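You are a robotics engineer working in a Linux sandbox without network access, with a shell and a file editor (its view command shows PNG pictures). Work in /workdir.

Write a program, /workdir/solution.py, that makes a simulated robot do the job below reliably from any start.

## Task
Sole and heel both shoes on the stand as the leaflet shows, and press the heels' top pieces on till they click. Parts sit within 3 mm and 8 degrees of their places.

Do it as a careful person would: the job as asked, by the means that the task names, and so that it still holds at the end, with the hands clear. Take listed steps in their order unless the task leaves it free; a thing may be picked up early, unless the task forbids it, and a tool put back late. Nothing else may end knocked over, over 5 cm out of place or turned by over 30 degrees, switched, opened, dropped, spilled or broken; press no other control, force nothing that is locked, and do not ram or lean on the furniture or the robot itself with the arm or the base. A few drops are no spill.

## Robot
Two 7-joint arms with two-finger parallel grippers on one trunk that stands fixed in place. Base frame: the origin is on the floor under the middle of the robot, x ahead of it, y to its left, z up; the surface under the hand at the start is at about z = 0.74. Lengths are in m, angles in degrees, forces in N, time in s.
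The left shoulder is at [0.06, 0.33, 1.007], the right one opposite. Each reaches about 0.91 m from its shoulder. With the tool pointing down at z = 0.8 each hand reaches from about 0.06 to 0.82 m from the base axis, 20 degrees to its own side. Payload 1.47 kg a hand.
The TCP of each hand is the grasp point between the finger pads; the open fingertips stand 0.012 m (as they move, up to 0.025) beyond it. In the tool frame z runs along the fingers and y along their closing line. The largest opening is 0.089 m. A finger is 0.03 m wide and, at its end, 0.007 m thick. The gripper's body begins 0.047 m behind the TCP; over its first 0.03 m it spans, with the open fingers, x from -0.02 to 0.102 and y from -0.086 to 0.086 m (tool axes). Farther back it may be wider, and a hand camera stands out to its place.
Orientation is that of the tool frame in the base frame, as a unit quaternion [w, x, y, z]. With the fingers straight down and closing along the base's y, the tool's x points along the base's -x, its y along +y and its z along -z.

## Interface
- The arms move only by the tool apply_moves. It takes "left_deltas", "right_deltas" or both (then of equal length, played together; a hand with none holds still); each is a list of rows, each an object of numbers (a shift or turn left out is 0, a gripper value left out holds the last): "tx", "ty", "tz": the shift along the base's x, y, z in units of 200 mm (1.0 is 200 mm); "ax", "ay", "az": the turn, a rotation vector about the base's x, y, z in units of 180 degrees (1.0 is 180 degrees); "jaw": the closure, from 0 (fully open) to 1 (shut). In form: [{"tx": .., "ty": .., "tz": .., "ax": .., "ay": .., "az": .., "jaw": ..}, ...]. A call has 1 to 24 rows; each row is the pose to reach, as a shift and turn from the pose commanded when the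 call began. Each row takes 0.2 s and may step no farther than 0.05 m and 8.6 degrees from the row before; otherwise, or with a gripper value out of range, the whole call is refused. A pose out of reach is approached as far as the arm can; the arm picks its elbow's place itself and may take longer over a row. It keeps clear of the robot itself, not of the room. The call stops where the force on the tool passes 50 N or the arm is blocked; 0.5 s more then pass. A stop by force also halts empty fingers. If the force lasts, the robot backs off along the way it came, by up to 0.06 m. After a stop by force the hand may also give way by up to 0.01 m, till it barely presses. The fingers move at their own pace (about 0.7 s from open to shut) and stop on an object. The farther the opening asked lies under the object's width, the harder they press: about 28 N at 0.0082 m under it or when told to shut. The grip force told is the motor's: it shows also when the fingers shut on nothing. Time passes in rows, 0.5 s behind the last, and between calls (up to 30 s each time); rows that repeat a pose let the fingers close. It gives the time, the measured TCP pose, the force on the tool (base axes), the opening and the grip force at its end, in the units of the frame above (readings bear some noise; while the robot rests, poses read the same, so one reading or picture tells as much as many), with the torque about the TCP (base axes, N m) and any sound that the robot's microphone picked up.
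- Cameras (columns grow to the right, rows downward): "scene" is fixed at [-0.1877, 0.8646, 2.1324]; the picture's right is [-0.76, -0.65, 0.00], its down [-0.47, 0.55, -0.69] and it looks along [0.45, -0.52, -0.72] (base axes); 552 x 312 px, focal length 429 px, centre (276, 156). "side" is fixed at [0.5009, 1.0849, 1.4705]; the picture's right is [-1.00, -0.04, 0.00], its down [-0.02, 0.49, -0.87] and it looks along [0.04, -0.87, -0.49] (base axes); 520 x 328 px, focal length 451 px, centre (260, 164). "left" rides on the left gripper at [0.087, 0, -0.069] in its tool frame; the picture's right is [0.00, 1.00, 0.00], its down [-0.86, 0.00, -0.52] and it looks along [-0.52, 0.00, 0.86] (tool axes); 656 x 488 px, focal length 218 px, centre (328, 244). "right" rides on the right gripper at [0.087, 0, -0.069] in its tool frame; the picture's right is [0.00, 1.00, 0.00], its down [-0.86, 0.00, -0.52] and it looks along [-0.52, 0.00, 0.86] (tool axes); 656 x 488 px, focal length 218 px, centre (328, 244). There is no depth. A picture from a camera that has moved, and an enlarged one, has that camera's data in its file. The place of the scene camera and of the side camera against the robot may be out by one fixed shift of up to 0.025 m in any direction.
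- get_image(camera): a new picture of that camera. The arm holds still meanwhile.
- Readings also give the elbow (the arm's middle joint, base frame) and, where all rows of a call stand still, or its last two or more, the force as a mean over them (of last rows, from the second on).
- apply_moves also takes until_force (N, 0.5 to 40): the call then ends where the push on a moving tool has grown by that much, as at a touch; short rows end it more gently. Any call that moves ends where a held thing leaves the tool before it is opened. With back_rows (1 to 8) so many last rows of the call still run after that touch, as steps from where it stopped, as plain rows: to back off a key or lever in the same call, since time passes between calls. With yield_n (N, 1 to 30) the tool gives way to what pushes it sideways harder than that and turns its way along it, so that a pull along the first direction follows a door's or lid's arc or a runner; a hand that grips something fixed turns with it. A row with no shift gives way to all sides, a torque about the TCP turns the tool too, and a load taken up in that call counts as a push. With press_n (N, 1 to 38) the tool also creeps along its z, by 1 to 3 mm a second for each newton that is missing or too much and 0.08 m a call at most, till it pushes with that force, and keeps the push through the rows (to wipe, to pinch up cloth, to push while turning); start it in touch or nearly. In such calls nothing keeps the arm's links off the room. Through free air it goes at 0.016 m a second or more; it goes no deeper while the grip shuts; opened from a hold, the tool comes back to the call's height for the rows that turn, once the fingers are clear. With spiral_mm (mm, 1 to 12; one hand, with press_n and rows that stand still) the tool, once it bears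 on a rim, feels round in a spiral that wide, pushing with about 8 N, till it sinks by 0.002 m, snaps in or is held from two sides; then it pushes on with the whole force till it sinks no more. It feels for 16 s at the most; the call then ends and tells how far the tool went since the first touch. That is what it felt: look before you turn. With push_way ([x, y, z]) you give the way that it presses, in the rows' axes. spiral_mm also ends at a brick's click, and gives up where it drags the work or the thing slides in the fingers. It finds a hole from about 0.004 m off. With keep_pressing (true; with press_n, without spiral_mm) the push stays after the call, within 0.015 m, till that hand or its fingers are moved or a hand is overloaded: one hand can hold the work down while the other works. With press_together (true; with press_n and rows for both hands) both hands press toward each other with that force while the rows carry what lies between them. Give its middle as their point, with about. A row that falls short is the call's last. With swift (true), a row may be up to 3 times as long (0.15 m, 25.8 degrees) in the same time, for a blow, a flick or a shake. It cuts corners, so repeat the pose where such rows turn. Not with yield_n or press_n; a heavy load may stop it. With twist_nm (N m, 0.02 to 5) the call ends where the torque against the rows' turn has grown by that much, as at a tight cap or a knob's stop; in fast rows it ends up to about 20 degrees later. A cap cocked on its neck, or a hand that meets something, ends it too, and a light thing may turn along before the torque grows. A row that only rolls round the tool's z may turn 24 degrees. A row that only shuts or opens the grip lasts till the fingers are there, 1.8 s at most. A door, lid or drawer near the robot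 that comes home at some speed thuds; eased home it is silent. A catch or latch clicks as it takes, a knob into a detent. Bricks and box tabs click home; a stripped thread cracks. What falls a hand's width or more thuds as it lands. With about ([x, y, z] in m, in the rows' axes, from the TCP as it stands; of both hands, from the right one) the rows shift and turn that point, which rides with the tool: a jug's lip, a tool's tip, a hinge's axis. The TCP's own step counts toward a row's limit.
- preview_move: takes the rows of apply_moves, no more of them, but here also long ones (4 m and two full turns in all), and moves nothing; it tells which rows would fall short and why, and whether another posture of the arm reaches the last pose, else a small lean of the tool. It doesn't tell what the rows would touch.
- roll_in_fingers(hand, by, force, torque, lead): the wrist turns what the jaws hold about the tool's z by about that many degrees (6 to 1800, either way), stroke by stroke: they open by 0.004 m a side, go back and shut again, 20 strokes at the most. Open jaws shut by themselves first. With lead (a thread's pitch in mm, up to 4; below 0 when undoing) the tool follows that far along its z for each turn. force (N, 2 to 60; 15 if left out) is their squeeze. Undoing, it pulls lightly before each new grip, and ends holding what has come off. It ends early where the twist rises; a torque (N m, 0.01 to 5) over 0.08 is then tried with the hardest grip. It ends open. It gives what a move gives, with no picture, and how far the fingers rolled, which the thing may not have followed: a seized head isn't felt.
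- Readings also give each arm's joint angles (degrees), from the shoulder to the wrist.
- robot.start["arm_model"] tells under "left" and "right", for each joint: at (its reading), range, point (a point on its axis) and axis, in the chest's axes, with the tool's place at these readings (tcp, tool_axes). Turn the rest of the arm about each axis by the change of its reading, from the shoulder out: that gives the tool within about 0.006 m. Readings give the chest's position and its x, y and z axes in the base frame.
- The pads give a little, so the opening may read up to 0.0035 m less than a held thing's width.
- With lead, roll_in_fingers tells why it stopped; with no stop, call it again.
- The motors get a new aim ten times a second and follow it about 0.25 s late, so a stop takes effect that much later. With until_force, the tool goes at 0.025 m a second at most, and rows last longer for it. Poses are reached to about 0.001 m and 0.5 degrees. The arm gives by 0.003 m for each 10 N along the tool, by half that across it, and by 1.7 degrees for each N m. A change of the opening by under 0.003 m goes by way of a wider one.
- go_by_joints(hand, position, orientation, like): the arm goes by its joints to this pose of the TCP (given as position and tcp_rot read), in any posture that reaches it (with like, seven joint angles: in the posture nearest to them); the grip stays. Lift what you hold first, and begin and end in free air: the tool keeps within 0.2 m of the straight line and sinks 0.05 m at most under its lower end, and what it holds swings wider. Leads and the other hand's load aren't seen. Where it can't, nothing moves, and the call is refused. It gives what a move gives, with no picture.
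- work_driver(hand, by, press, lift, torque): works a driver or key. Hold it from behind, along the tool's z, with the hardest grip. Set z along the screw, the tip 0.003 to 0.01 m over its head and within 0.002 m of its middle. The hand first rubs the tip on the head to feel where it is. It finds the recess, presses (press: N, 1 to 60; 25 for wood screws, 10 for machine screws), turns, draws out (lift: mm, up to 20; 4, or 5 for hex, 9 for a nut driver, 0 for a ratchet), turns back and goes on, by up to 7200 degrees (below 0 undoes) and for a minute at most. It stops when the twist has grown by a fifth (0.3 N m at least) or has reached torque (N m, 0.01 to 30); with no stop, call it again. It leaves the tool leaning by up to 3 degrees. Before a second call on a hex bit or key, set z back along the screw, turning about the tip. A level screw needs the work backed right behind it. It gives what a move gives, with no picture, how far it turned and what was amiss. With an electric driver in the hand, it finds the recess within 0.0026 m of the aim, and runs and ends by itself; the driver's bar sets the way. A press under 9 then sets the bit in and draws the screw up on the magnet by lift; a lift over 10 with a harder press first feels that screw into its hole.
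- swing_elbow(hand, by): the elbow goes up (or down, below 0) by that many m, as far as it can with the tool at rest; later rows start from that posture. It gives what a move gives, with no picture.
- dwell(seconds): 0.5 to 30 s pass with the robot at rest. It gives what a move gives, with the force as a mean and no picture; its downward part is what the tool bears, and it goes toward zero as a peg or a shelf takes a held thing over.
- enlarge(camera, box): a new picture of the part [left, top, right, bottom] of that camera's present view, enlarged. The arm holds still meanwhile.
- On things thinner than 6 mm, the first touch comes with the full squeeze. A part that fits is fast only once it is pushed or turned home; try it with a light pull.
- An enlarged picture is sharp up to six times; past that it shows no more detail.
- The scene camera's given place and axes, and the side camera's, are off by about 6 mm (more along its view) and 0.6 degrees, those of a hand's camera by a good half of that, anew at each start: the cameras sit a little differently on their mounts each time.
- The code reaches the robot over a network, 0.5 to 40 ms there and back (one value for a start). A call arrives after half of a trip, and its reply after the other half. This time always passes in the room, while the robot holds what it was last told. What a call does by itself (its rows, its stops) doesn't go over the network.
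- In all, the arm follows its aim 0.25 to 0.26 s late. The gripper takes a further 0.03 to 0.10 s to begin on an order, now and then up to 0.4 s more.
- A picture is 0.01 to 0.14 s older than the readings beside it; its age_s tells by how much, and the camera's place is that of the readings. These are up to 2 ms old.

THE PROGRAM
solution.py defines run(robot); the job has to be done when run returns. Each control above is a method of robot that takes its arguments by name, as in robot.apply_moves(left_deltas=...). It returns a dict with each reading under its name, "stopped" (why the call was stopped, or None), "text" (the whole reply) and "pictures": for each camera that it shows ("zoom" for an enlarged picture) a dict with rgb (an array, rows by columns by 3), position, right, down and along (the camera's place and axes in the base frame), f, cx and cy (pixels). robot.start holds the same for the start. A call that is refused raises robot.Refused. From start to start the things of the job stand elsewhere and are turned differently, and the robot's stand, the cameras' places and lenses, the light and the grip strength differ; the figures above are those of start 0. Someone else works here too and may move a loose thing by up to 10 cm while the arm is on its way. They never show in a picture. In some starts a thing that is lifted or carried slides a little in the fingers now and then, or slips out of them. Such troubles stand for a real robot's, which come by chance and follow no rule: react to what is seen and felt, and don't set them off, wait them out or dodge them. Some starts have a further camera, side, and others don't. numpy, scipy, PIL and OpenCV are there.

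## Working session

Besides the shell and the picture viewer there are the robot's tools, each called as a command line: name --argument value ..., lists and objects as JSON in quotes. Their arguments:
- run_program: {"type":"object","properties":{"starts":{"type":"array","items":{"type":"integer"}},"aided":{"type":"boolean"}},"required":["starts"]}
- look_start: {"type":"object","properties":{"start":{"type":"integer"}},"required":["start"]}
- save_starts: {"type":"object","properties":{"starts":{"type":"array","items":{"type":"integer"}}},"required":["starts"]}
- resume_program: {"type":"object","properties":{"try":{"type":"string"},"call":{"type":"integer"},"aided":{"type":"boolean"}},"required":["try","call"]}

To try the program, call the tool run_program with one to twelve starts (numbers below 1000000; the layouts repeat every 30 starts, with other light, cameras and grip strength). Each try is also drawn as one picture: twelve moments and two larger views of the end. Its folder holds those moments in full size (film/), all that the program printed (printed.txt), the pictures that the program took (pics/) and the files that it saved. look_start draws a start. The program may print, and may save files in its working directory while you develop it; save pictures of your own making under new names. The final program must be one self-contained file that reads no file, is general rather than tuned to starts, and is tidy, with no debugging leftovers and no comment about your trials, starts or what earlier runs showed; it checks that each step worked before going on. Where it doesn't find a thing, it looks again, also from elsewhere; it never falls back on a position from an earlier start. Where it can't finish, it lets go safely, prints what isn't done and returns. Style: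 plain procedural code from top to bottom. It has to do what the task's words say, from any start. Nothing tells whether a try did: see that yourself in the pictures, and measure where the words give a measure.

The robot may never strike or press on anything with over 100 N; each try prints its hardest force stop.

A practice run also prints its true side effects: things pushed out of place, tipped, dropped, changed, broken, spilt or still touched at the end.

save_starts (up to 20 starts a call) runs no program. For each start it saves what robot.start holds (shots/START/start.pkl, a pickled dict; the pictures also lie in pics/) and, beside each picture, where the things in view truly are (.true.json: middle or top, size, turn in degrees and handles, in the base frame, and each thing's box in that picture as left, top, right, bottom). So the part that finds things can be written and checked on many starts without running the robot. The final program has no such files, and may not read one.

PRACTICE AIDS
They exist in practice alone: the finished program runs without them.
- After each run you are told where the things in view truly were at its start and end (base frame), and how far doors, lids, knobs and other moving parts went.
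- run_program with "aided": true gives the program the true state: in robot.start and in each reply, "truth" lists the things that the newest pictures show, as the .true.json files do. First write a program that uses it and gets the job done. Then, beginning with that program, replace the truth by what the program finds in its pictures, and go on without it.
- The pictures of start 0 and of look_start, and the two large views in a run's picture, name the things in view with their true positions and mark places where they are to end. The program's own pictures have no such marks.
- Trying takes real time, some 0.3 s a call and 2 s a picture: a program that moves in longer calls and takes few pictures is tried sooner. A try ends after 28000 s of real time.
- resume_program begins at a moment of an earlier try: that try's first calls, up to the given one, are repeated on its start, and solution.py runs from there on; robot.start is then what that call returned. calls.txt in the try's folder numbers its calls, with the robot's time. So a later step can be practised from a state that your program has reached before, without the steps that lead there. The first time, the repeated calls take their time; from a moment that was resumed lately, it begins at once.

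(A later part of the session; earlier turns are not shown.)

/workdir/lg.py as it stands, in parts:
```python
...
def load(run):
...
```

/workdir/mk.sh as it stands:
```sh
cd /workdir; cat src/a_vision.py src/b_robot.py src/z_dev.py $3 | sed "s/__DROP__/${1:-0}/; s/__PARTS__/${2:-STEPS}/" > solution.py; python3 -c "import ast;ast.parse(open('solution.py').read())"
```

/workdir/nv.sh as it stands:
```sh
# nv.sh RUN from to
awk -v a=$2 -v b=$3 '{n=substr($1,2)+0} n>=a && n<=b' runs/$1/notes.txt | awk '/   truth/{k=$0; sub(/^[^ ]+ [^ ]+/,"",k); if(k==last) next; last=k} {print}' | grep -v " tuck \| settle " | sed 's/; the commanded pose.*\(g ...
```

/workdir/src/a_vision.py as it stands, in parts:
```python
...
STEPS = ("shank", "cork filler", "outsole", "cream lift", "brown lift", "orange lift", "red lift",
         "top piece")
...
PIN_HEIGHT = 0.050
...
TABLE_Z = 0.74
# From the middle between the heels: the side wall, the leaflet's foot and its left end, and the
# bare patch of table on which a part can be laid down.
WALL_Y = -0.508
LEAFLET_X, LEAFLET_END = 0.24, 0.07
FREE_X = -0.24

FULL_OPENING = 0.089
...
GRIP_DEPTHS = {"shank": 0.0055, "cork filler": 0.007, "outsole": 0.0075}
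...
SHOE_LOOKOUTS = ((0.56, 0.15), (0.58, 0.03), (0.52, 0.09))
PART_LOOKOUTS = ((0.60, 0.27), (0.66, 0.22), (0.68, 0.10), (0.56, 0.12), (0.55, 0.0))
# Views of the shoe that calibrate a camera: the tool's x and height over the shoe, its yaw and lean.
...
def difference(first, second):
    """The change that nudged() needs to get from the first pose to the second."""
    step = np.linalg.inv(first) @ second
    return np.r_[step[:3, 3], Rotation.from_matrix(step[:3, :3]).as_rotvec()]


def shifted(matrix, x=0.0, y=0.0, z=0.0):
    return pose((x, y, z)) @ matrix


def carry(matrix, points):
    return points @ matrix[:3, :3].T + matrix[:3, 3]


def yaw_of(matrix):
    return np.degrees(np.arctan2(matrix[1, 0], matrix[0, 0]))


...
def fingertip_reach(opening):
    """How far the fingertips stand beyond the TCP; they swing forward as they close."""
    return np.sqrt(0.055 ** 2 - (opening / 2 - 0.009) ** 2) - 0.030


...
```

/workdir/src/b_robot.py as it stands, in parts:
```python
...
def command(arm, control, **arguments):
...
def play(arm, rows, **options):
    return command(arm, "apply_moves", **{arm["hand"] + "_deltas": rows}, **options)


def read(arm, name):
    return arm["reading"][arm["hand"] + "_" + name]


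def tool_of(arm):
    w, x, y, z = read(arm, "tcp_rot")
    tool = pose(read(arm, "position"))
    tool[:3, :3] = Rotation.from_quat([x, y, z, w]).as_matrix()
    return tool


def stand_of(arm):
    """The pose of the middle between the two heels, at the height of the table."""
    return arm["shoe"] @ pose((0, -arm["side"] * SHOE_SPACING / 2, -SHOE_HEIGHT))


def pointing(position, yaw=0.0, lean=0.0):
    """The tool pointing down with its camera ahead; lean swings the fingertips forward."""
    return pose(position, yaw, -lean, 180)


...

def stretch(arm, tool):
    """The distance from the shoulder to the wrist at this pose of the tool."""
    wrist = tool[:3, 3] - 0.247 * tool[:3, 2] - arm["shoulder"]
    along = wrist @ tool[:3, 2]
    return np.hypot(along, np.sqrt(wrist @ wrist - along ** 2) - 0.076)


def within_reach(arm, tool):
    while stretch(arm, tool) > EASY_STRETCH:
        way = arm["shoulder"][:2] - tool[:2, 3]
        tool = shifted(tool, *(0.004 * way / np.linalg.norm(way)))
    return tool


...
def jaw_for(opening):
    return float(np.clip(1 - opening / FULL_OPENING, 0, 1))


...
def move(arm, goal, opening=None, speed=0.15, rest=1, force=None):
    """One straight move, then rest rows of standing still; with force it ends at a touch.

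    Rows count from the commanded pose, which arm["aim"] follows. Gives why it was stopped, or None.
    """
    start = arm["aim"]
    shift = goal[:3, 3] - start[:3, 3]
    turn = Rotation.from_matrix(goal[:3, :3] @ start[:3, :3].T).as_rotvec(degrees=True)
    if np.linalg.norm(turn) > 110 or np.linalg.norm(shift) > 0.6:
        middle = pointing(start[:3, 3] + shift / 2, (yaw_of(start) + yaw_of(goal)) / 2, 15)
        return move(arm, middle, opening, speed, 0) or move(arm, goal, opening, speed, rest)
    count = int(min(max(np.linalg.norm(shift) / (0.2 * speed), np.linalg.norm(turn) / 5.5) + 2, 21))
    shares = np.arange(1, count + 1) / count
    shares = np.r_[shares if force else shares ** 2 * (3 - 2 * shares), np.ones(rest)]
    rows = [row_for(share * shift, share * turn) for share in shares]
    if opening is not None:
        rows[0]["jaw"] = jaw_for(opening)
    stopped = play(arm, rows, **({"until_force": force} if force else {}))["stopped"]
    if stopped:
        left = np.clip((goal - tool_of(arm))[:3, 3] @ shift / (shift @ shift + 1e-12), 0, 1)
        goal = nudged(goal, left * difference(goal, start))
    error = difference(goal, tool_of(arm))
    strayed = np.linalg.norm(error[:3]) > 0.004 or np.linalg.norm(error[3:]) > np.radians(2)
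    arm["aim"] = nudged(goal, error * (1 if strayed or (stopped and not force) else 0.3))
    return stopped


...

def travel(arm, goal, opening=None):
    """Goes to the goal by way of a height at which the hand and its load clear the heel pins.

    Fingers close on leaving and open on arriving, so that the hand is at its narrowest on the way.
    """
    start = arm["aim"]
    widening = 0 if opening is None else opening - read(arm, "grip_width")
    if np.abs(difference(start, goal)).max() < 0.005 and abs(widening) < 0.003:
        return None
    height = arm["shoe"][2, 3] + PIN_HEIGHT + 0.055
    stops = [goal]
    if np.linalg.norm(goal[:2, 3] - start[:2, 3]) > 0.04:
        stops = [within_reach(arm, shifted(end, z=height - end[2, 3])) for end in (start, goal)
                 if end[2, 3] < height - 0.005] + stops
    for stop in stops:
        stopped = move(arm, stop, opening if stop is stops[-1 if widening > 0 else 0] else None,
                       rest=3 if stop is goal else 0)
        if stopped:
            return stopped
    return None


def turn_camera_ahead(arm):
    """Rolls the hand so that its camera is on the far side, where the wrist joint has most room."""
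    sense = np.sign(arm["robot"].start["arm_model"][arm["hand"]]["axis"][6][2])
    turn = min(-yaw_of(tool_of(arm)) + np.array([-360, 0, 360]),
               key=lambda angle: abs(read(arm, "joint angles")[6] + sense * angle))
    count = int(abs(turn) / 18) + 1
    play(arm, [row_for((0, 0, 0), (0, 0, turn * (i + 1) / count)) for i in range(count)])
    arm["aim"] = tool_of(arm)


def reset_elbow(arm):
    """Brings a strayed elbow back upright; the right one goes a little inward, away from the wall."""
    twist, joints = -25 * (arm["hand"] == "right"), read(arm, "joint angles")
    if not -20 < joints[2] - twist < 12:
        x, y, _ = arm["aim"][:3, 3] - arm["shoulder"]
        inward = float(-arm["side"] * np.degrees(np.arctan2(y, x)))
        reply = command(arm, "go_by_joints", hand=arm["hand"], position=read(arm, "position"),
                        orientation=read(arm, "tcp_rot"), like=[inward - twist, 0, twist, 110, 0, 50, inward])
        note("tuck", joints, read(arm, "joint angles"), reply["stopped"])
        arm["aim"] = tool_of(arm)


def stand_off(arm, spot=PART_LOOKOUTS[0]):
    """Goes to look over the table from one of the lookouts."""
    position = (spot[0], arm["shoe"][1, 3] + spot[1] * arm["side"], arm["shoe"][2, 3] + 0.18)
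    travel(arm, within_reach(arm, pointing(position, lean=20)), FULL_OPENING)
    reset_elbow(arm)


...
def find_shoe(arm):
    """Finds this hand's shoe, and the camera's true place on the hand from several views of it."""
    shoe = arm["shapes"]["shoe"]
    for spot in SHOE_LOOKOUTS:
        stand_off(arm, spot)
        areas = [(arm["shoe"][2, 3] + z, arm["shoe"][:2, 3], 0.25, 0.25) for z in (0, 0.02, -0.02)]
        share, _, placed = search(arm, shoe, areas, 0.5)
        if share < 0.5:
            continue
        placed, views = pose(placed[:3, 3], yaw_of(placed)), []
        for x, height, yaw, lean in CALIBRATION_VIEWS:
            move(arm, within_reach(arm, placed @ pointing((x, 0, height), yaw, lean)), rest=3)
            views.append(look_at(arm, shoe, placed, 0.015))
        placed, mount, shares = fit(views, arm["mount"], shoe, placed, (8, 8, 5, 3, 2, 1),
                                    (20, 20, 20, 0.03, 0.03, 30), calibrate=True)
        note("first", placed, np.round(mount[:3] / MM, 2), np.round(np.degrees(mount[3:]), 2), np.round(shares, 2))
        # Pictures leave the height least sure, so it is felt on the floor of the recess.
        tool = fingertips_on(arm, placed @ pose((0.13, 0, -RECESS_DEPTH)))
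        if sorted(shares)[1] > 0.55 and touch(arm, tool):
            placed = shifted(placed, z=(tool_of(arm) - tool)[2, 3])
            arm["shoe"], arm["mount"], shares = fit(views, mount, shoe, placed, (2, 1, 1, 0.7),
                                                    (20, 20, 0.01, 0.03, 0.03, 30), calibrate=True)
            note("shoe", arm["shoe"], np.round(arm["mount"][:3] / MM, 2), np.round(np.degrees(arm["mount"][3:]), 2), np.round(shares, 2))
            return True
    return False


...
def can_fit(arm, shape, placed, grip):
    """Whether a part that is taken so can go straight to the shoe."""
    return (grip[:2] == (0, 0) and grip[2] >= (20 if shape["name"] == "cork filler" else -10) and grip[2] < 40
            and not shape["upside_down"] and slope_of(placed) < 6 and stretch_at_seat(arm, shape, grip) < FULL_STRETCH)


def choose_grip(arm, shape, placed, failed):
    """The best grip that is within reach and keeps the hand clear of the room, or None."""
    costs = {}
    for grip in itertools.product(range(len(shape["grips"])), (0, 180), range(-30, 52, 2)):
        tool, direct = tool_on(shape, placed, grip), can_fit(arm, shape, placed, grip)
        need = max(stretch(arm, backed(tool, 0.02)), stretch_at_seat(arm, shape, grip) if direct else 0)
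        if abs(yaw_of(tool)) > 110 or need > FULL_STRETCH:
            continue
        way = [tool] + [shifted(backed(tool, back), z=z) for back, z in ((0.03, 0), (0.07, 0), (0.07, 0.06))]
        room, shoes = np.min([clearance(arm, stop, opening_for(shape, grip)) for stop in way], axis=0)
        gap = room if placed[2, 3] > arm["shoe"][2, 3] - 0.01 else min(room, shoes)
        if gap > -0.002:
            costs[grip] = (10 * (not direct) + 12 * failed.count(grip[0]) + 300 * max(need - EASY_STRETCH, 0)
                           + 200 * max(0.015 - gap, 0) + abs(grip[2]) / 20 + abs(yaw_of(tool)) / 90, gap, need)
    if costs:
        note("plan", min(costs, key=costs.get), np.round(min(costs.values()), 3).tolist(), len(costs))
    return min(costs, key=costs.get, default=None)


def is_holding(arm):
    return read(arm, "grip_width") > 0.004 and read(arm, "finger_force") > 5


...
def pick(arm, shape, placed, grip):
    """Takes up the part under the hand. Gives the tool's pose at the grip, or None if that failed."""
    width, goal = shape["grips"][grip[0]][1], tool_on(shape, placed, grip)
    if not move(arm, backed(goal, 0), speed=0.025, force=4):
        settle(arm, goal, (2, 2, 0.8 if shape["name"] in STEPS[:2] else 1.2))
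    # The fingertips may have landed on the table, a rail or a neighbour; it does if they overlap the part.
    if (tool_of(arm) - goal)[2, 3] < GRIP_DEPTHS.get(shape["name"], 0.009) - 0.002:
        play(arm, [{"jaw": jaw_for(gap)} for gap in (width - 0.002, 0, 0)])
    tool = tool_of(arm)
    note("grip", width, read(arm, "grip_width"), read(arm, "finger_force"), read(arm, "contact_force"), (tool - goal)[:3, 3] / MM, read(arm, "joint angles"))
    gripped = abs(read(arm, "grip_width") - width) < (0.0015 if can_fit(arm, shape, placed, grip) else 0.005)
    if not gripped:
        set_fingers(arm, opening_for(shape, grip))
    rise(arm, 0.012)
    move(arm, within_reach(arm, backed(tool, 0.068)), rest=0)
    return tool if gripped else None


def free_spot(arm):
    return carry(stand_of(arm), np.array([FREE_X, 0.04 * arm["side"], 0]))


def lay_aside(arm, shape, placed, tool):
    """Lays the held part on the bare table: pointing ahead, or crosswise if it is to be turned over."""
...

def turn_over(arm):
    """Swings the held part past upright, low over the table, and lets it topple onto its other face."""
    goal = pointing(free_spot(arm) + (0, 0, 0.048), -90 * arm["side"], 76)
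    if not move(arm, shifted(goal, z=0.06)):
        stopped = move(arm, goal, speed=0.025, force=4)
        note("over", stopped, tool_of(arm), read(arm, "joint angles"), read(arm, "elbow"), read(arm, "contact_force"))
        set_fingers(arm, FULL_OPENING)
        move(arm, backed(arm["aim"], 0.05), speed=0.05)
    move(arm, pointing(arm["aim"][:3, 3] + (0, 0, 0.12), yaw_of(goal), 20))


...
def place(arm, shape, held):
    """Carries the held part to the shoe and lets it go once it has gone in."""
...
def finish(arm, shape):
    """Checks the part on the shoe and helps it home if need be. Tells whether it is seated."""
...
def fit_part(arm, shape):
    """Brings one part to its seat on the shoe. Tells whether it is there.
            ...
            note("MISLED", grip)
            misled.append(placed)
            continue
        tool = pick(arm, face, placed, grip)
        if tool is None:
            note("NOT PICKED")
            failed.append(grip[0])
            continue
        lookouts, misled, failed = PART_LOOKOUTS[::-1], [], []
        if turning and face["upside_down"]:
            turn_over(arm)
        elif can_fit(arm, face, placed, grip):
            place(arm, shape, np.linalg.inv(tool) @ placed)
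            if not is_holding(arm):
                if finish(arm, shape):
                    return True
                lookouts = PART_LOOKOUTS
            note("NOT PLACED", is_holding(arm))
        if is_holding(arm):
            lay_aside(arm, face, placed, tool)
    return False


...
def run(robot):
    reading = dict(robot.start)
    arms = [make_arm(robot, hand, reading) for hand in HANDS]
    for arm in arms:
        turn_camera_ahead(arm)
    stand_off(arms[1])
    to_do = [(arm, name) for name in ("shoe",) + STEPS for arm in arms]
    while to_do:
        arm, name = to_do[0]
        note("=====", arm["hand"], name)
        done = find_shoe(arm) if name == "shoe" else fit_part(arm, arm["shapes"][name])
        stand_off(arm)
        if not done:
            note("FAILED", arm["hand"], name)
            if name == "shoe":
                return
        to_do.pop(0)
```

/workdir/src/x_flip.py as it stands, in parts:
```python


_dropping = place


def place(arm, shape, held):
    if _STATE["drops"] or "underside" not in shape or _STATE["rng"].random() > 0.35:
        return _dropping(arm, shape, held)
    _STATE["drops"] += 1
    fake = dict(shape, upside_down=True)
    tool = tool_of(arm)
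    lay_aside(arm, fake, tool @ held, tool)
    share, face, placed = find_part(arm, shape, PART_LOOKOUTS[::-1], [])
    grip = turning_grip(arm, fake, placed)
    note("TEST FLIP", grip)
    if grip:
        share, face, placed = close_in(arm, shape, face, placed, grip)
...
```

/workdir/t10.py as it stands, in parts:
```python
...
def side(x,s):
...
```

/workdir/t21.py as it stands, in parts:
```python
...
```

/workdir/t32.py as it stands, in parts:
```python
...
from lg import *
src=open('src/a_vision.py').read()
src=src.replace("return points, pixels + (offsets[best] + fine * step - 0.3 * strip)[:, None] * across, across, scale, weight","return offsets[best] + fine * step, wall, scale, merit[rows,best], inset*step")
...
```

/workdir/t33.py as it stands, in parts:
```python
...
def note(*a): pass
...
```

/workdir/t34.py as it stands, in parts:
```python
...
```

```bash
cd /workdir && python3 t34.py 021_start0 021_start4 021_start11 021_start13 021_start16 2>&1 | cut -c1-230; cat runs/023_start0/printed.txt | head -30
```

```text
_start0 157 cork filler apply wall -0.593 299.0 -113.7 842.4 | 90.43 -38.89 -0.24 [76, -37, -56, 173, 23, 15, -91] elb [ 0.066 -0.488  1.259] a4 [-0.38  0.78  0.5 ] wr [ 0.223 -0.269  1.034]
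_start4 245 cork filler apply wall -0.593 374.3 -256.4 975.4 | 50.45 -19.93 0.16 [42, -50, -34, 156, -17, 53, -26] elb [-0.067 -0.484  1.228] a4 [-0.3   0.85  0.43] wr [ 0.254 -0.35   1.184]
_start4 281 cork filler apply wall -0.593 378.2 -246.6 975.3 | 178.97 -0.11 0.80 [68, -40, -44, 140, -28, 74, -138] elb [ 0.034 -0.492  1.255] a4 [-0.47  0.76  0.45] wr [ 0.322 -0.294  1.222]
start11 133 cork filler apply wall -0.493 486.4 -370.2 976.2 | -27.38 -19.78 0.08 [20, -22, -21, 141, -24, 43, 42] elb [ 0.007 -0.369  1.297] a4 [-0.    0.99  0.13] wr [ 0.341 -0.353  1.189]
start11 171 cork filler apply wall -0.493 298.4 -76.2 848.0 | 89.41 -57.84 1.07 [56, -14, -34, 165, 90, 45, -147] elb [ 0.067 -0.372  1.302] a4 [-0.38  0.91  0.14] wr [ 0.26  -0.252  1.034]
start11 198 cork filler apply wall -0.493 299.3 -23.7 804.8 | 89.08 -75.75 0.92 [10, 52, 2, 148, -74, -79, -20] elb [ 0.32  -0.283  1.144] a4 [-0.2   0.98  0.03] wr [ 0.273 -0.281  0.796]
start11 794 top piece apply wall -0.493 489.6 -336.0 1002.1 | -9.54 -6.89 0.12 [27, -16, -25, 127, -9, 60, 16] elb [ 0.041 -0.365  1.302] a4 [-0.05  0.99  0.11] wr [ 0.386 -0.341  1.238]
start11 811 top piece apply wall -0.493 452.4 -284.2 991.0 | -12.19 -4.56 0.49 [25, -19, -16, 133, -7, 62, 25] elb [ 0.021 -0.364  1.3  ] a4 [-0.17  0.98  0.09] wr [ 0.359 -0.299  1.231]
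start11 878 top piece apply wall -0.493 496.4 -191.8 1033.2 | -4.22 -14.70 0.43 [54, -17, -30, 125, -18, 58, 36] elb [ 0.057 -0.379  1.301] a4 [-0.41  0.9   0.14] wr [ 0.371 -0.229  1.256]
start13 147 cork filler apply wall -0.493 513.2 -341.2 1009.6 | -12.67 -19.84 -0.23 [25, -20, -23, 134, -18, 46, 25] elb [ 0.021 -0.371  1.299] a4 [-0.06  0.99  0.13] wr [ 0.362 -0.339  1.218]
start13 176 cork filler apply wall -0.493 496.6 -198.5 1029.3 | -6.59 -19.86 -0.24 [45, -19, -22, 130, -22, 52, 40] elb [ 0.04  -0.379  1.3  ] a4 [-0.4   0.91  0.12] wr [ 0.354 -0.231  1.242]
start13 199 cork filler apply wall -0.493 507.5 -172.0 1038.1 | -3.70 -19.95 -0.16 [59, -17, -33, 125, -24, 54, 42] elb [ 0.063 -0.381  1.3  ] a4 [-0.46  0.88  0.16] wr [ 0.367 -0.213  1.251]
start13 547 brown lift apply wall -0.493 512.3 -295.7 1018.3 | -5.45 -11.82 0.33 [39, -16, -31, 126, -12, 57, 19] elb [ 0.049 -0.374  1.301] a4 [-0.15  0.98  0.14] wr [ 0.39  -0.312  1.245]
start13 577 brown lift apply wall -0.493 467.1 -190.0 1019.2 | -5.12 -12.05 0.43 [40, -18, -17, 129, -13, 58, 34] elb [ 0.036 -0.371  1.301] a4 [-0.41  0.91  0.09] wr [ 0.35  -0.224  1.247]
start13 600 brown lift apply wall -0.493 475.4 -183.2 1023.3 | -4.08 -12.86 0.34 [50, -18, -26, 127, -16, 58, 36] elb [ 0.049 -0.38   1.3  ] a4 [-0.43  0.89  0.13] wr [ 0.358 -0.221  1.25 ]
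start13 624 brown lift apply wall -0.493 517.8 -197.1 1017.6 | 32.37 -12.00 -4.45 [63, -14, -43, 122, -13, 55, -6] elb [ 0.078 -0.374  1.301] a4 [-0.35  0.92  0.16] wr [ 0.398 -0.242  1.242]
start13 1501 red lift apply wall -0.493 472.3 -291.3 969.6 | -13.67 0.21 -0.14 [47, -14, -39, 127, -9, 64, 27] elb [ 0.065 -0.374  1.301] a4 [-0.15  0.98  0.15] wr [ 0.399 -0.309  1.217]
start13 1757 top piece apply wall -0.493 516.6 -319.6 1017.7 | -3.31 -12.07 -0.34 [37, -15, -32, 126, -12, 56, 14] elb [ 0.049 -0.373  1.301] a4 [-0.1   0.99  0.14] wr [ 0.392 -0.331  1.243]
start13 1774 top piece apply wall -0.493 470.1 -184.1 1015.6 | -5.43 -10.80 0.17 [46, -17, -22, 128, -13, 59, 36] elb [ 0.048 -0.371  1.302] a4 [-0.42  0.9   0.11] wr [ 0.359 -0.219  1.246]
start13 1808 top piece apply wall -0.493 495.7 -172.8 1037.7 | -2.43 -16.68 0.01 [57, -17, -31, 125, -20, 57, 38] elb [ 0.059 -0.381  1.3  ] a4 [-0.45  0.88  0.15] wr [ 0.366 -0.215  1.256]
start13 1952 top piece apply wall -0.493 480.9 -193.9 1027.9 | -3.39 -14.60 0.32 [46, -19, -23, 128, -16, 57, 34] elb [ 0.041 -0.379  1.3  ] a4 [-0.41  0.91  0.12] wr [ 0.355 -0.231  1.25 ]
start16 181 cork filler apply wall -0.493 520.4 -293.1 967.5 | 1.45 -17.23 -1.15 [42, -15, -35, 135, -17, 41, 16] elb [ 0.054 -0.375  1.301] a4 [-0.13  0.98  0.15] wr [ 0.379 -0.315  1.181]
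  20 [-19, -3, 20, 114, 1, 50, 1] [-9, -3, 10, 114, 0, 50, 1] 14.5 [0.3 0.4 0.8]
  10 [-9, -3, 10, 113, 0, 50, 1] [-9, -3, 10, 114, 0, 50, 1] 15.3 [0.3 0.3 0.8]
  5 [-3, -3, 5, 113, 0, 50, 1] [-9, -3, 10, 114, 0, 50, 1] 16.1 [0.3 0.3 0.8]
  0 [2, -3, 0, 113, 0, 50, 2] [-9, -3, 10, 114, 0, 50, 1] 17.0 [0.4 0.3 0.7]
  -10 [12, -3, -10, 113, -1, 50, 2] [11, -3, -9, 113, -1, 50, 2] 18.1 [0.3 0.1 0.8]
  0 [2, -3, 0, 113, -1, 50, 2] [11, -3, -9, 114, -1, 50, 2] 19.1 [0.4 0.4 0.7]
  20 [-16, 19, 20, 95, -9, 47, 7] [-15, 19, 19, 95, -9, 48, 7] 22.2 [-0.1 -1.   1.1]
  10 [-7, 18, 10, 95, -5, 47, 4] [-6, 18, 9, 95, -4, 47, 4] 23.1 [-0.3 -1.1  1.3]
  5 [-3, 18, 5, 95, -2, 47, 3] [-4, 18, 6, 95, -3, 47, 3] 24.0 [-0.3 -0.9  1.4]
  0 [1, 18, 0, 95, 0, 47, 2] [0, 18, 1, 95, -1, 47, 2] 24.9 [-0.2 -0.9  1.4]
  -10 [10, 18, -10, 95, 4, 47, -1] [7, 18, -6, 95, 3, 47, 0] 25.8 [-0.3 -1.   1.4]
  0 [1, 18, 0, 95, 0, 47, 2] [3, 18, -2, 95, 1, 47, 1] 26.8 [-0.3 -1.3  1.4]
  20 [-9, -18, 20, 140, 4, 38, 8] [-8, -18, 19, 140, 4, 38, 8] 30.4 [-0.7 -0.6  1.2]
  10 [1, -17, 10, 140, -1, 38, 12] [0, -17, 11, 140, 0, 38, 11] 31.4 [-0.6 -0.5  1. ]
  5 [6, -17, 5, 140, -3, 38, 14] [7, -17, 5, 140, -3, 38, 14] 32.2 [-0.7 -0.1  1.3]
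  0 [12, -17, 0, 140, -6, 38, 16] [10, -17, 1, 140, -5, 38, 15] 33.1 [-0.8 -0.4  1.3]
  -10 [22, -17, -10, 140, -11, 38, 19] [19, -17, -8, 140, -9, 38, 18] 34.1 [-0.6 -0.1  1.2]
  0 [12, -17, 0, 140, -6, 38, 15] [12, -17, -1, 140, -6, 38, 16] 35.1 [-0.8 -0.3  1.4]
cpu 4 elbow -0.3505
```

```bash
cd /workdir && python3 -c "
import pickle
st=pickle.load(open('shots/0/start.pkl','rb'))
print(st['arm_model']['right'])
print(st['arm_model']['left'])
"; cat t28.py
```

```text
{'at': [56.93, -35.68, -30.05, 115.95, -17.07, 95.68, -150.01], 'range': [[-175.0, 175.0], [-116.0, 118.0], [-175.0, 175.0], [-3.0, 181.0], [-175.0, 175.0], [-95.0, 178.0], [-175.0, 175.0]], 'point': [[0.06, -0.33, 0.0], [0.06, -0.33, 0.0], [-0.0333, -0.4732, 0.238], [0.0089, -0.4566, 0.2645], [0.3091, -0.3095, 0.372], [0.3091, -0.3095, 0.372], [0.3749, -0.2715, 0.275]], 'axis': [[0.0, 0.0, 1.0], [-0.838, 0.5457, 0.0], [-0.3183, -0.4888, 0.8123], [-0.5033, 0.8132, 0.2921], [0.8616, 0.4978, 0.0986], [-0.5003, 0.8659, 0.0], [-0.0002, -0.0001, -1.0]], 'slides': [False, False, False, False, False, False, False], 'tcp': [0.3748, -0.2715, 0.1252], 'tool_axes': [[-1.0, -0.0005, 0.0003], [-0.0005, 1.0, -0.0001], [-0.0002, -0.0001, -1.0]]}
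{'at': [27.21, -6.76, 1.73, 112.38, 0.21, 74.38, -151.11], 'range': [[-175.0, 175.0], [-116.0, 118.0], [-175.0, 175.0], [-3.0, 181.0], [-175.0, 175.0], [-95.0, 178.0], [-175.0, 175.0]], 'point': [[0.06, 0.33, 0.0], [0.06, 0.33, 0.0], [0.0293, 0.3458, 0.291], [0.0749, 0.3205, 0.2971], [0.3819, 0.1509, 0.2796], [0.3819, 0.1509, 0.2796], [0.4485, 0.1142, 0.1826]], 'axis': [[0.0, 0.0, -1.0], [0.4573, 0.8893, 0.0], [0.1047, -0.0538, -0.993], [0.4838, 0.8752, 0.0036], [-0.8433, 0.4651, 0.2693], [0.4829, 0.8757, 0.0], [0.0, -0.0001, 1.0]], 'slides': [False, False, False, False, False, False, False], 'tcp': [0.4485, 0.1142, 0.0328], 'tool_axes': [[-1.0, -0.0003, 0.0], [-0.0003, 1.0, 0.0001], [0.0, 0.0001, -1.0]]}
from lg import *
exec(open('src/b_robot.py').read())
import pickle,time
def note(*a): pass
for s,mid in ((1,(0.59,0.015)),(10,(0.54,-0.035)),(2,(0.64,0.015)),(3,(0.54,0.015)),(5,(0.59,-0.085)),(7,(0.59,0.015)),(8,(0.54,0.015)),(9,(0.59,0.015))):
    views,notes,calls=load('019_start%d'%s); M=mounts(notes); out=[]; done=set()
    for n,it in notes:
        if isinstance(it[0],str) and it[0]=='=====': h,name=it[1:]
        if isinstance(it[0],str) and it[0]=='measure' and it[2]>0.7 and (h,name) not in done:
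            done.add((h,name)); side=1 if h=='left' else -1
            arm={'shoe':M[h][1],'side':side,'shoulder':np.array([0.06,0.33*side,1.007])}
            got=[]
            def note(*a): got.append(a)
            t=time.time(); g=choose_grip(arm,SH[h][name],it[1],[]); t=time.time()-t
            out.append('%s%s %s %s'%(h[0],name[:3],g,got[0][2][1:] if got else None))
    print(s,'%.2fs'%t,'; '.join(out))
```

```bash
cd /workdir && cp src/b_robot.py src/b_robot_v4.py.bak && cp src/a_vision.py src/a_vision_v4.py.bak && python3 - <<'EOF'
import re
p='src/b_robot.py'; s=open(p).read()
def rep(a,b,cnt=1):
    global s
    assert s.count(a)==cnt,(a,s.count(a))
    s=s.replace(a,b)
rep('''def stretch(arm, tool):
    """The distance from the shoulder to the wrist at this pose of the tool."""
    wrist = tool[:3, 3] - 0.247 * tool[:3, 2] - arm["shoulder"]
    along''','''def wrist_of(arm, tool):
    """Where the wrist is at this pose of the tool, from the shoulder."""
    return tool[:3, 3] - 0.247 * tool[:3, 2] - arm["shoulder"]


def stretch(arm, tool):
    """The distance from the shoulder to the wrist's joints, which lie beside the tool's axis."""
    wrist = wrist_of(arm, tool)
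    along''')
rep('''    if np.linalg.norm(turn) > 110 or np.linalg.norm(shift) > 0.6:
        middle = pointing(start[:3, 3] + shift / 2, (yaw_of(start) + yaw_of(goal)) / 2, 15)
        return move(arm, middle, opening, speed, 0) or move(arm, goal, opening, speed, rest)
''','')
i=s.index('def travel('); j=s.index('def turn_camera_ahead')
s=s[:i]+'''def mind_elbow(arm, goal):
    """Twists the upper arm so that the elbow won't swing outward, to the wall, on the way to the goal.

    The upper arm leans back when the hand is near and forward when it is far, so the safe twist
    changes its sense.
    """
    x, y, _ = np.transpose([wrist_of(arm, tool) for tool in (arm["aim"], goal)])
    inward = np.r_[np.degrees(np.arctan2(-arm["side"] * y, x)), 0]
    sense = 1 if np.hypot(x, y).min() < 0.43 else -1
    joints = np.array(read(arm, "joint angles"))
    excess = joints[2] - sense * (max(sense * inward) + 5)
    if not -8 < sense * excess < 25:
        arm["aim"] = tool_of(arm)
        reply = command(arm, "go_by_joints", hand=arm["hand"], position=read(arm, "position"),
                        orientation=read(arm, "tcp_rot"), like=(joints + (excess, 0, -excess, 0, 0, 0, 0)).tolist())
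        note("tuck", joints, round(joints[2] - excess), read(arm, "joint angles"), reply["stopped"])


def stops_between(first, last):
    """Poses that divide a long way into short legs, with the camera passing on the far side."""
    ends = np.array([np.r_[tool[:3, 3], yaw_of(tool), np.degrees(np.arcsin(tool[2, 0]))] for tool in (first, last)])
    change = ends[1] - ends[0]
    legs = 1 + int(max(np.linalg.norm(change[:3]) / 0.22, abs(change[3]) / 60))
    return [pointing(stop[:3], *stop[3:]) for stop in np.linspace(*ends, legs + 1)[1:-1]]


def travel(arm, goal, opening=None):
    """Goes to the goal by way of a height at which the hand and its load clear the heel pins.

    Fingers close on leaving and open on arriving, so that the hand is at its narrowest on the way.
    Gives why it was stopped, or None.
    """
    start = arm["aim"]
    widening = 0 if opening is None else opening - read(arm, "grip_width")
    if np.abs(difference(start, goal)).max() < 0.005 and abs(widening) < 0.003:
        return None
    height = arm["shoe"][2, 3] + PIN_HEIGHT + 0.055
    stops = [goal]
    if np.linalg.norm(goal[:2, 3] - start[:2, 3]) > 0.04 or abs(yaw_of(goal) - yaw_of(start)) > 25:
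        first, last = (end if end[2, 3] > height - 0.005 else within_reach(arm, shifted(end, z=height - end[2, 3]))
                       for end in (start, goal))
        stops = [first] * (first is not start) + stops_between(first, last) + [last] * (last is not goal) + stops
    for stop in stops:
        if len(stops) > 1 and arm["aim"][2, 3] > height - 0.01:
            mind_elbow(arm, stop)
        stopped = move(arm, stop, opening if stop is stops[-1 if widening > 0 else 0] else None,
                       rest=3 if stop is goal else 0)
        if stopped:
            return stopped
    return None


'''+s[j:]
s=s.replace("        if len(stops) > 1 and arm[\"aim\"][2, 3] > height - 0.01:","        if arm[\"aim\"][2, 3] > height - 0.01:")
i=s.index('def reset_elbow('); j=s.index('def stand_off')
s=s[:i]+s[j:]
rep('''FULL_OPENING)
    reset_elbow(arm)
''','''FULL_OPENING)
''')
rep('''            move(arm, within_reach(arm, placed @ pointing((x, 0, height), yaw, lean)), rest=3)
''','''            travel(arm, within_reach(arm, placed @ pointing((x, 0, height), yaw, lean)))
''') if 0 else None
rep('''+ 200 * max(0.015 - gap, 0) + abs(grip[2]) / 20 + abs(yaw_of(tool)) / 90, gap, need)''',
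    '''+ 200 * max(0.015 - gap, 0) + grip[0] + abs(grip[2]) / 20 + abs(yaw_of(tool)) / 90, gap, need)''')
rep('''    # The fingertips may have landed on the table, a rail or a neighbour; it does if they overlap the part.
    if (tool_of(arm) - goal)[2, 3] < GRIP_DEPTHS.get(shape["name"], 0.009) - 0.002:
        play(arm, [{"jaw": jaw_for(gap)} for gap in (width - 0.002, 0, 0)])
''','''    # The open fingertips may have landed on a rail or a neighbour before they reach the part's sides.
    swing = fingertip_reach(width) - fingertip_reach(read(arm, "grip_width"))
    if (tool_of(arm) - goal)[2, 3] + swing < GRIP_DEPTHS.get(shape["name"], 0.009) - 0.002:
        play(arm, [{"jaw": jaw_for(width - squeeze)} for squeeze in (0.002, 0.011, 0.011)])
''')
rep('''    gripped = abs(read(arm, "grip_width") - width) < (0.0015 if can_fit(arm, shape, placed, grip) else 0.005)
''','''    tolerance = 0.0015 if can_fit(arm, shape, placed, grip) else 0.005
    gripped = is_holding(arm) and abs(read(arm, "grip_width") - width) < tolerance
''')
rep('''def free_spot(arm):
    return carry(stand_of(arm), np.array([FREE_X, 0.04 * arm["side"], 0]))
''','''def free_spot(arm, shape):
    """Where this part can be laid on the bare table, before the stand."""
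    return carry(stand_of(arm), np.array([-max(0.19, 0.075 + shape["rim"][:, 0].max()), 0.02 * arm["side"], 0]))
''')
s=s.replace('free_spot(arm)','free_spot(arm, shape)')
rep('def turn_over(arm):','def turn_over(arm, shape):')
rep('            turn_over(arm)\n','            turn_over(arm, shape)\n')
i=s.index('    to_do = [(arm')
s=s[:i]+'''    to_do = [(arm, name) for name in ("shoe",) + STEPS for arm in arms]
    while to_do:
        arm, name = to_do[0]
        note("=====", arm["hand"], name)
        done = find_shoe(arm) if name == "shoe" else fit_part(arm, arm["shapes"][name])
        stand_off(arm)
        if not done:
            note("FAILED", arm["hand"], name)
            print("Not done:", ", ".join(f"{arm['hand']} {name}" for arm, name in to_do))
            return
        to_do.pop(0)
    print("Both shoes are soled and heeled.")
'''
open(p,'w').write(s)
p='src/a_vision.py'; s=open(p).read()
rep('''# From the middle between the heels: the side wall, the leaflet's foot and its left end, and the
# bare patch of table on which a part can be laid down.
''','''# From the middle between the heels: the side wall, and the leaflet's foot and its left end.
''')
rep('FREE_X = -0.24\n','')
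open(p,'w').write(s)
p='src/x_flip.py'; s=open(p).read()
rep('turn_over(arm)','turn_over(arm, shape)')
open(p,'w').write(s)
EOF
grep -n "move(arm" src/b_robot.py | cut -c1-170; sh nv.sh 021_start0 578 900 | cut -c1-140 | head -90
```

```text
89:def move(arm, goal, opening=None, speed=0.15, rest=1, force=None):
114:    return move(arm, shifted(arm["aim"], z=height), opening, speed=0.05)
121:            move(arm, shifted(goal, z=0.004), speed=0.05, rest=0)
122:        stopped = move(arm, goal, speed=0.012, force=4)
179:        stopped = move(arm, stop, opening if stop is stops[-1 if widening > 0 else 0] else None,
213:    return (not travel(arm, shifted(tool, z=0.035), opening) and not move(arm, shifted(tool, z=0.007), speed=0.05)
214:            and bool(move(arm, shifted(tool, z=-0.007), speed=0.005, force=3)))
315:            move(arm, within_reach(arm, placed @ pointing((x, 0, height), yaw, lean)), rest=3)
404:    stopped = move(arm, backed(tool_on(face, seen, grip), 0.02), rest=3)
407:        move(arm, within_reach(arm, backed(tool_on(face, seen, grip), 0.068)))
415:    if not move(arm, backed(goal, 0), speed=0.025, force=4):
428:    move(arm, within_reach(arm, backed(tool, 0.068)), rest=0)
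446:        stopped = move(arm, goal, speed=0.02, force=4)
464:    if not move(arm, shifted(goal, z=0.06)):
465:        stopped = move(arm, goal, speed=0.025, force=4)
468:        move(arm, backed(arm["aim"], 0.05), speed=0.05)
469:    move(arm, pointing(arm["aim"][:3, 3] + (0, 0, 0.12), yaw_of(goal), 20))
504:        if move(arm, shifted(goal, z=max(entry, last) + 0.004), speed=0.02, force=6):
509:        stopped = move(arm, shifted(goal, z=max(entry - 0.007, last)), speed=0.006, force=6)
514:        stopped = move(arm, shifted(goal, z=last), speed=0.015, force=10)
566:            stopped = move(arm, shifted(start, *(0.017 * downhill)), speed=0.008, force=4)
574:            move(arm, shifted(arm["aim"], z=-0.04), speed=0.01, force=8)
#578 943s ===== left top piece
#579 943s    truth black top piece [0.54, 0.317, 0.759] 3 0 [0.754, 0.763]
#580 943s identify [544.4 315.8 767.3 | 3.4 2.8 1.6] 0.9355 
#580 943s plan (0, 0, 0) [0.038, 0.062, 0.567] 205
#583 949s measure [542.3 316.5 763.2 | 2.8 0 0] 1 
#585 950s measure [542.1 316.5 763.3 | 2.8 0 0] 1 
#590 958s grip 0.05 0.0504 26.3 [-0.7, -0.4, 0.4] [0.46, 0.1, -0.52] [12.2, 20.8, -10.5, 125.3, 6.1, 34.7, 0.4]
#596 972s laid None [-0.02, 0.54, 0.84] [300 -45.7 763 | -89.9 0.2 -179.7] [46, 17.2, 11, 134.1, -7.5, 29.2, -26.7]
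#601 982s    truth black top piece [0.3, -0.042, 0.745] -90 0 [0.74, 0.749]
#602 982s identify [299.4 -45.2 749 | -90 0 0] 0.7742 
#602 982s TEST FLIP (0, 0, -36)
#605 992s measure [299.8 -45.2 749 | -90.2 0 0] 1 
#607 994s measure [299.7 -45.1 749 | -90.1 0 0] 1 
#610 1000s grip 0.05 0.0497 26.8 [0.4, -1, 0.4] [0.16, 0.49, 0.49] [48.6, 38.9, 19.1, 99.5, -25.2, 79.7, -9.9]
#615 1012s over None [299.6 -46 788 | -90.3 -75.7 -179.8] [30.3, 23.7, 3.2, 150, 121.8, 71.2, -175.2] [0.2034, 0.2456, 1.2501] [-0.7, 0.4, -
#618 1019s TEST FLIP END
#624 1029s    truth black top piece [0.298, -0.037, 0.745] 96 180 [0.74, 0.749]
#624 1029s measure [541.9 -25.3 925.2 | 0 0 0] 0 UNDERSIDE
#627 1033s measure [541.9 -25.3 925.2 | 0 0 0] 0 UNDERSIDE
#627 1033s NOT PLACED False
#630 1036s identify [552.6 -126 762.8 | 84.9 -15.1 -1.8] 0.4919 UNDERSIDE
#631 1036s identify [708.6 -131.5 736.3 | -180 10.6 -0.4] 0.4435 UNDERSIDE
#632 1036s identify [701.1 -131.7 738.3 | -179.4 4.8 8.5] 0.4839 UNDERSIDE
#635 1047s identify [297.7 -34.6 749.6 | 96 0 0] 0.6795 UNDERSIDE
#636 1047s identify [299 -31.3 749.4 | -171.6 -4 2] 0.5714 UNDERSIDE
#639 1056s identify [298.2 -33.9 750.4 | 95.9 0 0] 0.9758 UNDERSIDE
#642 1064s measure [297.3 -35.3 749.4 | 95.7 0 0] 0.9758 UNDERSIDE
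#644 1066s measure [297.3 -35.3 749.7 | 95.7 0 0] 0.9839 UNDERSIDE
#647 1071s grip 0.05 0.05 27 [-1.3, 0.1, 0.5] [0.39, 0.48, 0.32] [56.8, 36.7, 7.4, 100.9, -16.4, 77.7, -11.3]
#652 1083s over None [299.1 -45.1 788.1 | -90.4 -76.2 -179.5] [29.9, 24, 3.4, 150.2, 121.9, 71.9, -175.8] [0.2018, 0.2435, 1.2501] [0.1, -1.
#659 1097s    truth black top piece [0.299, -0.035, 0.745] -90 0 [0.74, 0.749]
#660 1097s identify [298 -37.8 748.8 | -89.9 0 0] 0.871 
#660 1097s plan (0, 0, 0) [0.999, 0.044, 0.567] 205
#663 1109s measure [298.2 -37.8 748.8 | -89.9 0 0] 1 
#665 1111s measure [298.2 -37.9 749.1 | -90 0 0] 1 
#668 1116s grip 0.05 0.0499 26.5 [-0.7, 1.1, 3.3] [0.24, -0.14, 0.26] [61, 16, -3.8, 135.7, 2.1, 28.3, -34.4]
#673 1126s travel None [50.5, 26.7, -18.3, 83.9, 8.5, 70.8, 31.6]
#674 1126s    truth black top piece [0.531, -0.025, 0.927] -1 15 [0.915, 0.939]
#674 1126s in hand [1.61, -1.3, -6.86] [3.18, -10.78, -2.68] 0.8155 0.0499 [543.6 -26.5 938.6 | -2.6 -10.6 3.4]
#675 1132s travel None [43.3, 33.5, -15.9, 71.3, 17, 84.5, 29.2]
#676 1132s    truth black top piece [0.527, -0.024, 0.935] 2 5 [0.928, 0.943]
#676 1132s in hand [-10.08, 0.06, -2.9] [-1.25, -5.13, 1.57] 0.8222 0.0499 [531.1 -25.3 941.7 | 1.7 -5 -1.3]
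#677 1137s travel None [38.8, 43.5, -14.3, 54, 18.7, 96.7, 28.9]
#678 1137s    truth black top piece [0.537, -0.025, 0.939] 1 1 [0.934, 0.944]
#678 1137s in hand [0.02, 0.05, -0.22] [1.28, -1.4, -1.26] 0.6809 0.0499 [542 -25.6 944.6 | -1.1 -1.5 1.2]
#680 1144s   enter True [-0.14, -0.3, 6.32] [-0.9, -1.1, 1.3] [0.01, 0.01, 0.01]
#681 1146s travel None [37.5, 43.6, -13.6, 53.6, 19.9, 97.5, 29.1]
#682 1146s    truth black top piece [0.536, -0.024, 0.941] 2 3 [0.934, 0.948]
#682 1146s in hand [-3.46, -0.48, 0.17] [-0.47, -6.15, -0.69] 0.74 0.0499 [537.6 -24.5 946.4 | -0.8 -6.3 -0.3]
#683 1152s travel None [24.2, 57.9, 15.9, 30.3, 2.7, 110.2, 39.2]
#684 1152s    truth black top piece [0.538, -0.023, 0.939] 3 9 [0.93, 0.948]
#684 1152s in hand [-10.97, -1.92, -3.23] [0.45, 5.63, -0.59] 0.787 0.0499 [529.3 -26.2 941 | -0.4 5.6 0.2]
#684 1152s NOT PLACED True
#688 1164s laid stopped in row 11 (left hand): the force on the tool changed by as much as was asked [0.02, 0.06, 10.72] [300.1 -45.1 762.9 
#694 1173s    truth black top piece [0.288, -0.048, 0.745] -2 0 [0.74, 0.749]
#695 1173s identify [308.5 -49.1 757.4 | 88.2 0.3 -15.8] 0.75 UNDERSIDE
#698 1183s measure [308.2 -41.5 745.8 | 88.2 2.3 0] 0.4516 UNDERSIDE
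#698 1183s MISLED (0, 180, -36)
#702 1192s identify [306.6 -48.8 761.9 | 88.5 0.8 -19.2] 0.75 UNDERSIDE
#705 1199s identify [299.3 -44.7 756.6 | 2.4 -9.5 -5] 0.7016 UNDERSIDE
#706 1199s identify [288.6 -49.2 747.4 | -2 -0.4 -0.6] 0.8226 
#709 1209s identify [309.5 -44.4 762 | -3.8 8.1 2] 0.7426 UNDERSIDE
#710 1209s identify [308.9 -44.6 761.4 | -4.1 8.4 2.2] 0.7525 UNDERSIDE
#713 1218s identify [525.4 -107.9 761.8 | 83.8 -10.5 -0.9] 0.5812 UNDERSIDE
#716 1224s identify [551.1 -123.7 760.7 | 89.3 -2.7 -7] 0.4919 UNDERSIDE
#717 1224s identify [701.2 -129.9 737.7 | -180 4.7 0.3] 0.4677 UNDERSIDE
#718 1224s identify [701.3 -127.6 740 | 179.9 0 0] 0.4032 UNDERSIDE
#721 1237s identify [598.9 -24.9 891.8 | -95.4 0 0] 0.3952 UNDERSIDE
#722 1237s identify [594.7 -13 908.8 | -89.9 1 7] 0.4839 UNDERSIDE
#723 1237s identify [601 5.6 939.5 | 177.9 3.2 -8.9] 0.5484 UNDERSIDE
#726 1250s identify [586.5 -29.1 892.7 | -88.4 -5.5 28.3] 0.5323 UNDERSIDE
#727 1250s identify [600 -24.3 916.9 | 176.5 0 0] 0.4113 UNDERSIDE
#728 1250s identify [600.1 -24.3 917.2 | 176.6 0 0] 0.4597 UNDERSIDE
#731 1262s identify [719.4 -28.5 871.6 | -148.6 0 0] 0.3065 UNDERSIDE
#732 1262s identify [703.8 -15.2 893.7 | 152.8 0 0] 0.2984 UNDERSIDE
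#733 1262s identify [593 -10.7 930 | 179.4 6.6 -5.6] 0.5242 UNDERSIDE
#734 1262s identify [679 -12.5 935.9 | -166.7 -0.4 -29.3] 0.5887 UNDERSIDE
#734 1262s plan (0, 0, 0) [0.023, 0.043, 0.567] 205
#737 1279s measure [290.7 -48.9 749.1 | -2.1 0 0] 1 
#739 1281s measure [290.7 -48.8 749.4 | -2.2 0 0] 1 
#742 1286s grip 0.05 0.05 26.7 [0, 0.8, 2.9] [-0.06, 0.04, -0.03] [53, 16.8, 5.4, 134.4, -3, 28.9, 58.7]
#743 1288s TEXT ['stopped in row 4 (left hand): the held thing left the tool']
#747 1295s travel None [37.2, 26.1, -1, 83.4, 0.6, 70.8, 36.4]
#750 1299s    truth black top piece [0.289, -0.048, 0.745] -3 0 [0.74, 0.749]
#750 1299s measure [541.9 -25.3 925.2 | 0 0 0] 0 UNDERSIDE
#753 1302s measure [541.9 -25.3 925.2 | 0 0 0] 0 UNDERSIDE
#753 1302s NOT PLACED False
#756 1305s identify [552.2 -129 760.4 | 85 -14.8 -2] 0.5161 UNDERSIDE
#757 1305s identify [686.4 -125.5 742.4 | 0.2 0 0] 0.5081 UNDERSIDE
#758 1305s identify [709.2 -132.4 736.2 | -179.7 11.2 -0.1] 0.4435 UNDERSIDE
```

```bash
cd /workdir && python3 - <<'EOF'
p='src/b_robot.py'; s=open(p).read()
def rep(a,b,cnt=1):
    global s
    assert s.count(a)==cnt,(a,s.count(a))
    s=s.replace(a,b)
rep('''        lookouts, misled, failed = PART_LOOKOUTS[::-1], [], []
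        if turning and face["upside_down"]:
            turn_over(arm, shape)
        elif can_fit(arm, face, placed, grip):
            place(arm, shape, np.linalg.inv(tool) @ placed)
            if not is_holding(arm):
                if finish(arm, shape):
                    return True
                lookouts = PART_LOOKOUTS
            note("NOT PLACED", is_holding(arm))
        if is_holding(arm):
            lay_aside(arm, face, placed, tool)
''','''        misled, failed = [], []
        if is_holding(arm) and can_fit(arm, face, placed, grip):
            place(arm, shape, np.linalg.inv(tool) @ placed)
            if not is_holding(arm) and finish(arm, shape):
                return True
            note("NOT PLACED", is_holding(arm))
        lookouts = PART_LOOKOUTS[::-1] if is_holding(arm) else PART_LOOKOUTS
        if is_holding(arm) and turning and face["upside_down"]:
            turn_over(arm, shape)
        elif is_holding(arm):
            lay_aside(arm, face, placed, tool)
''')
open(p,'w').write(s)
p='src/a_vision.py'; s=open(p).read()
rep("(0.55, 0.0))","(0.51, -0.02))")
open(p,'w').write(s)
EOF
sh mk.sh
```

```text
(no output)
```

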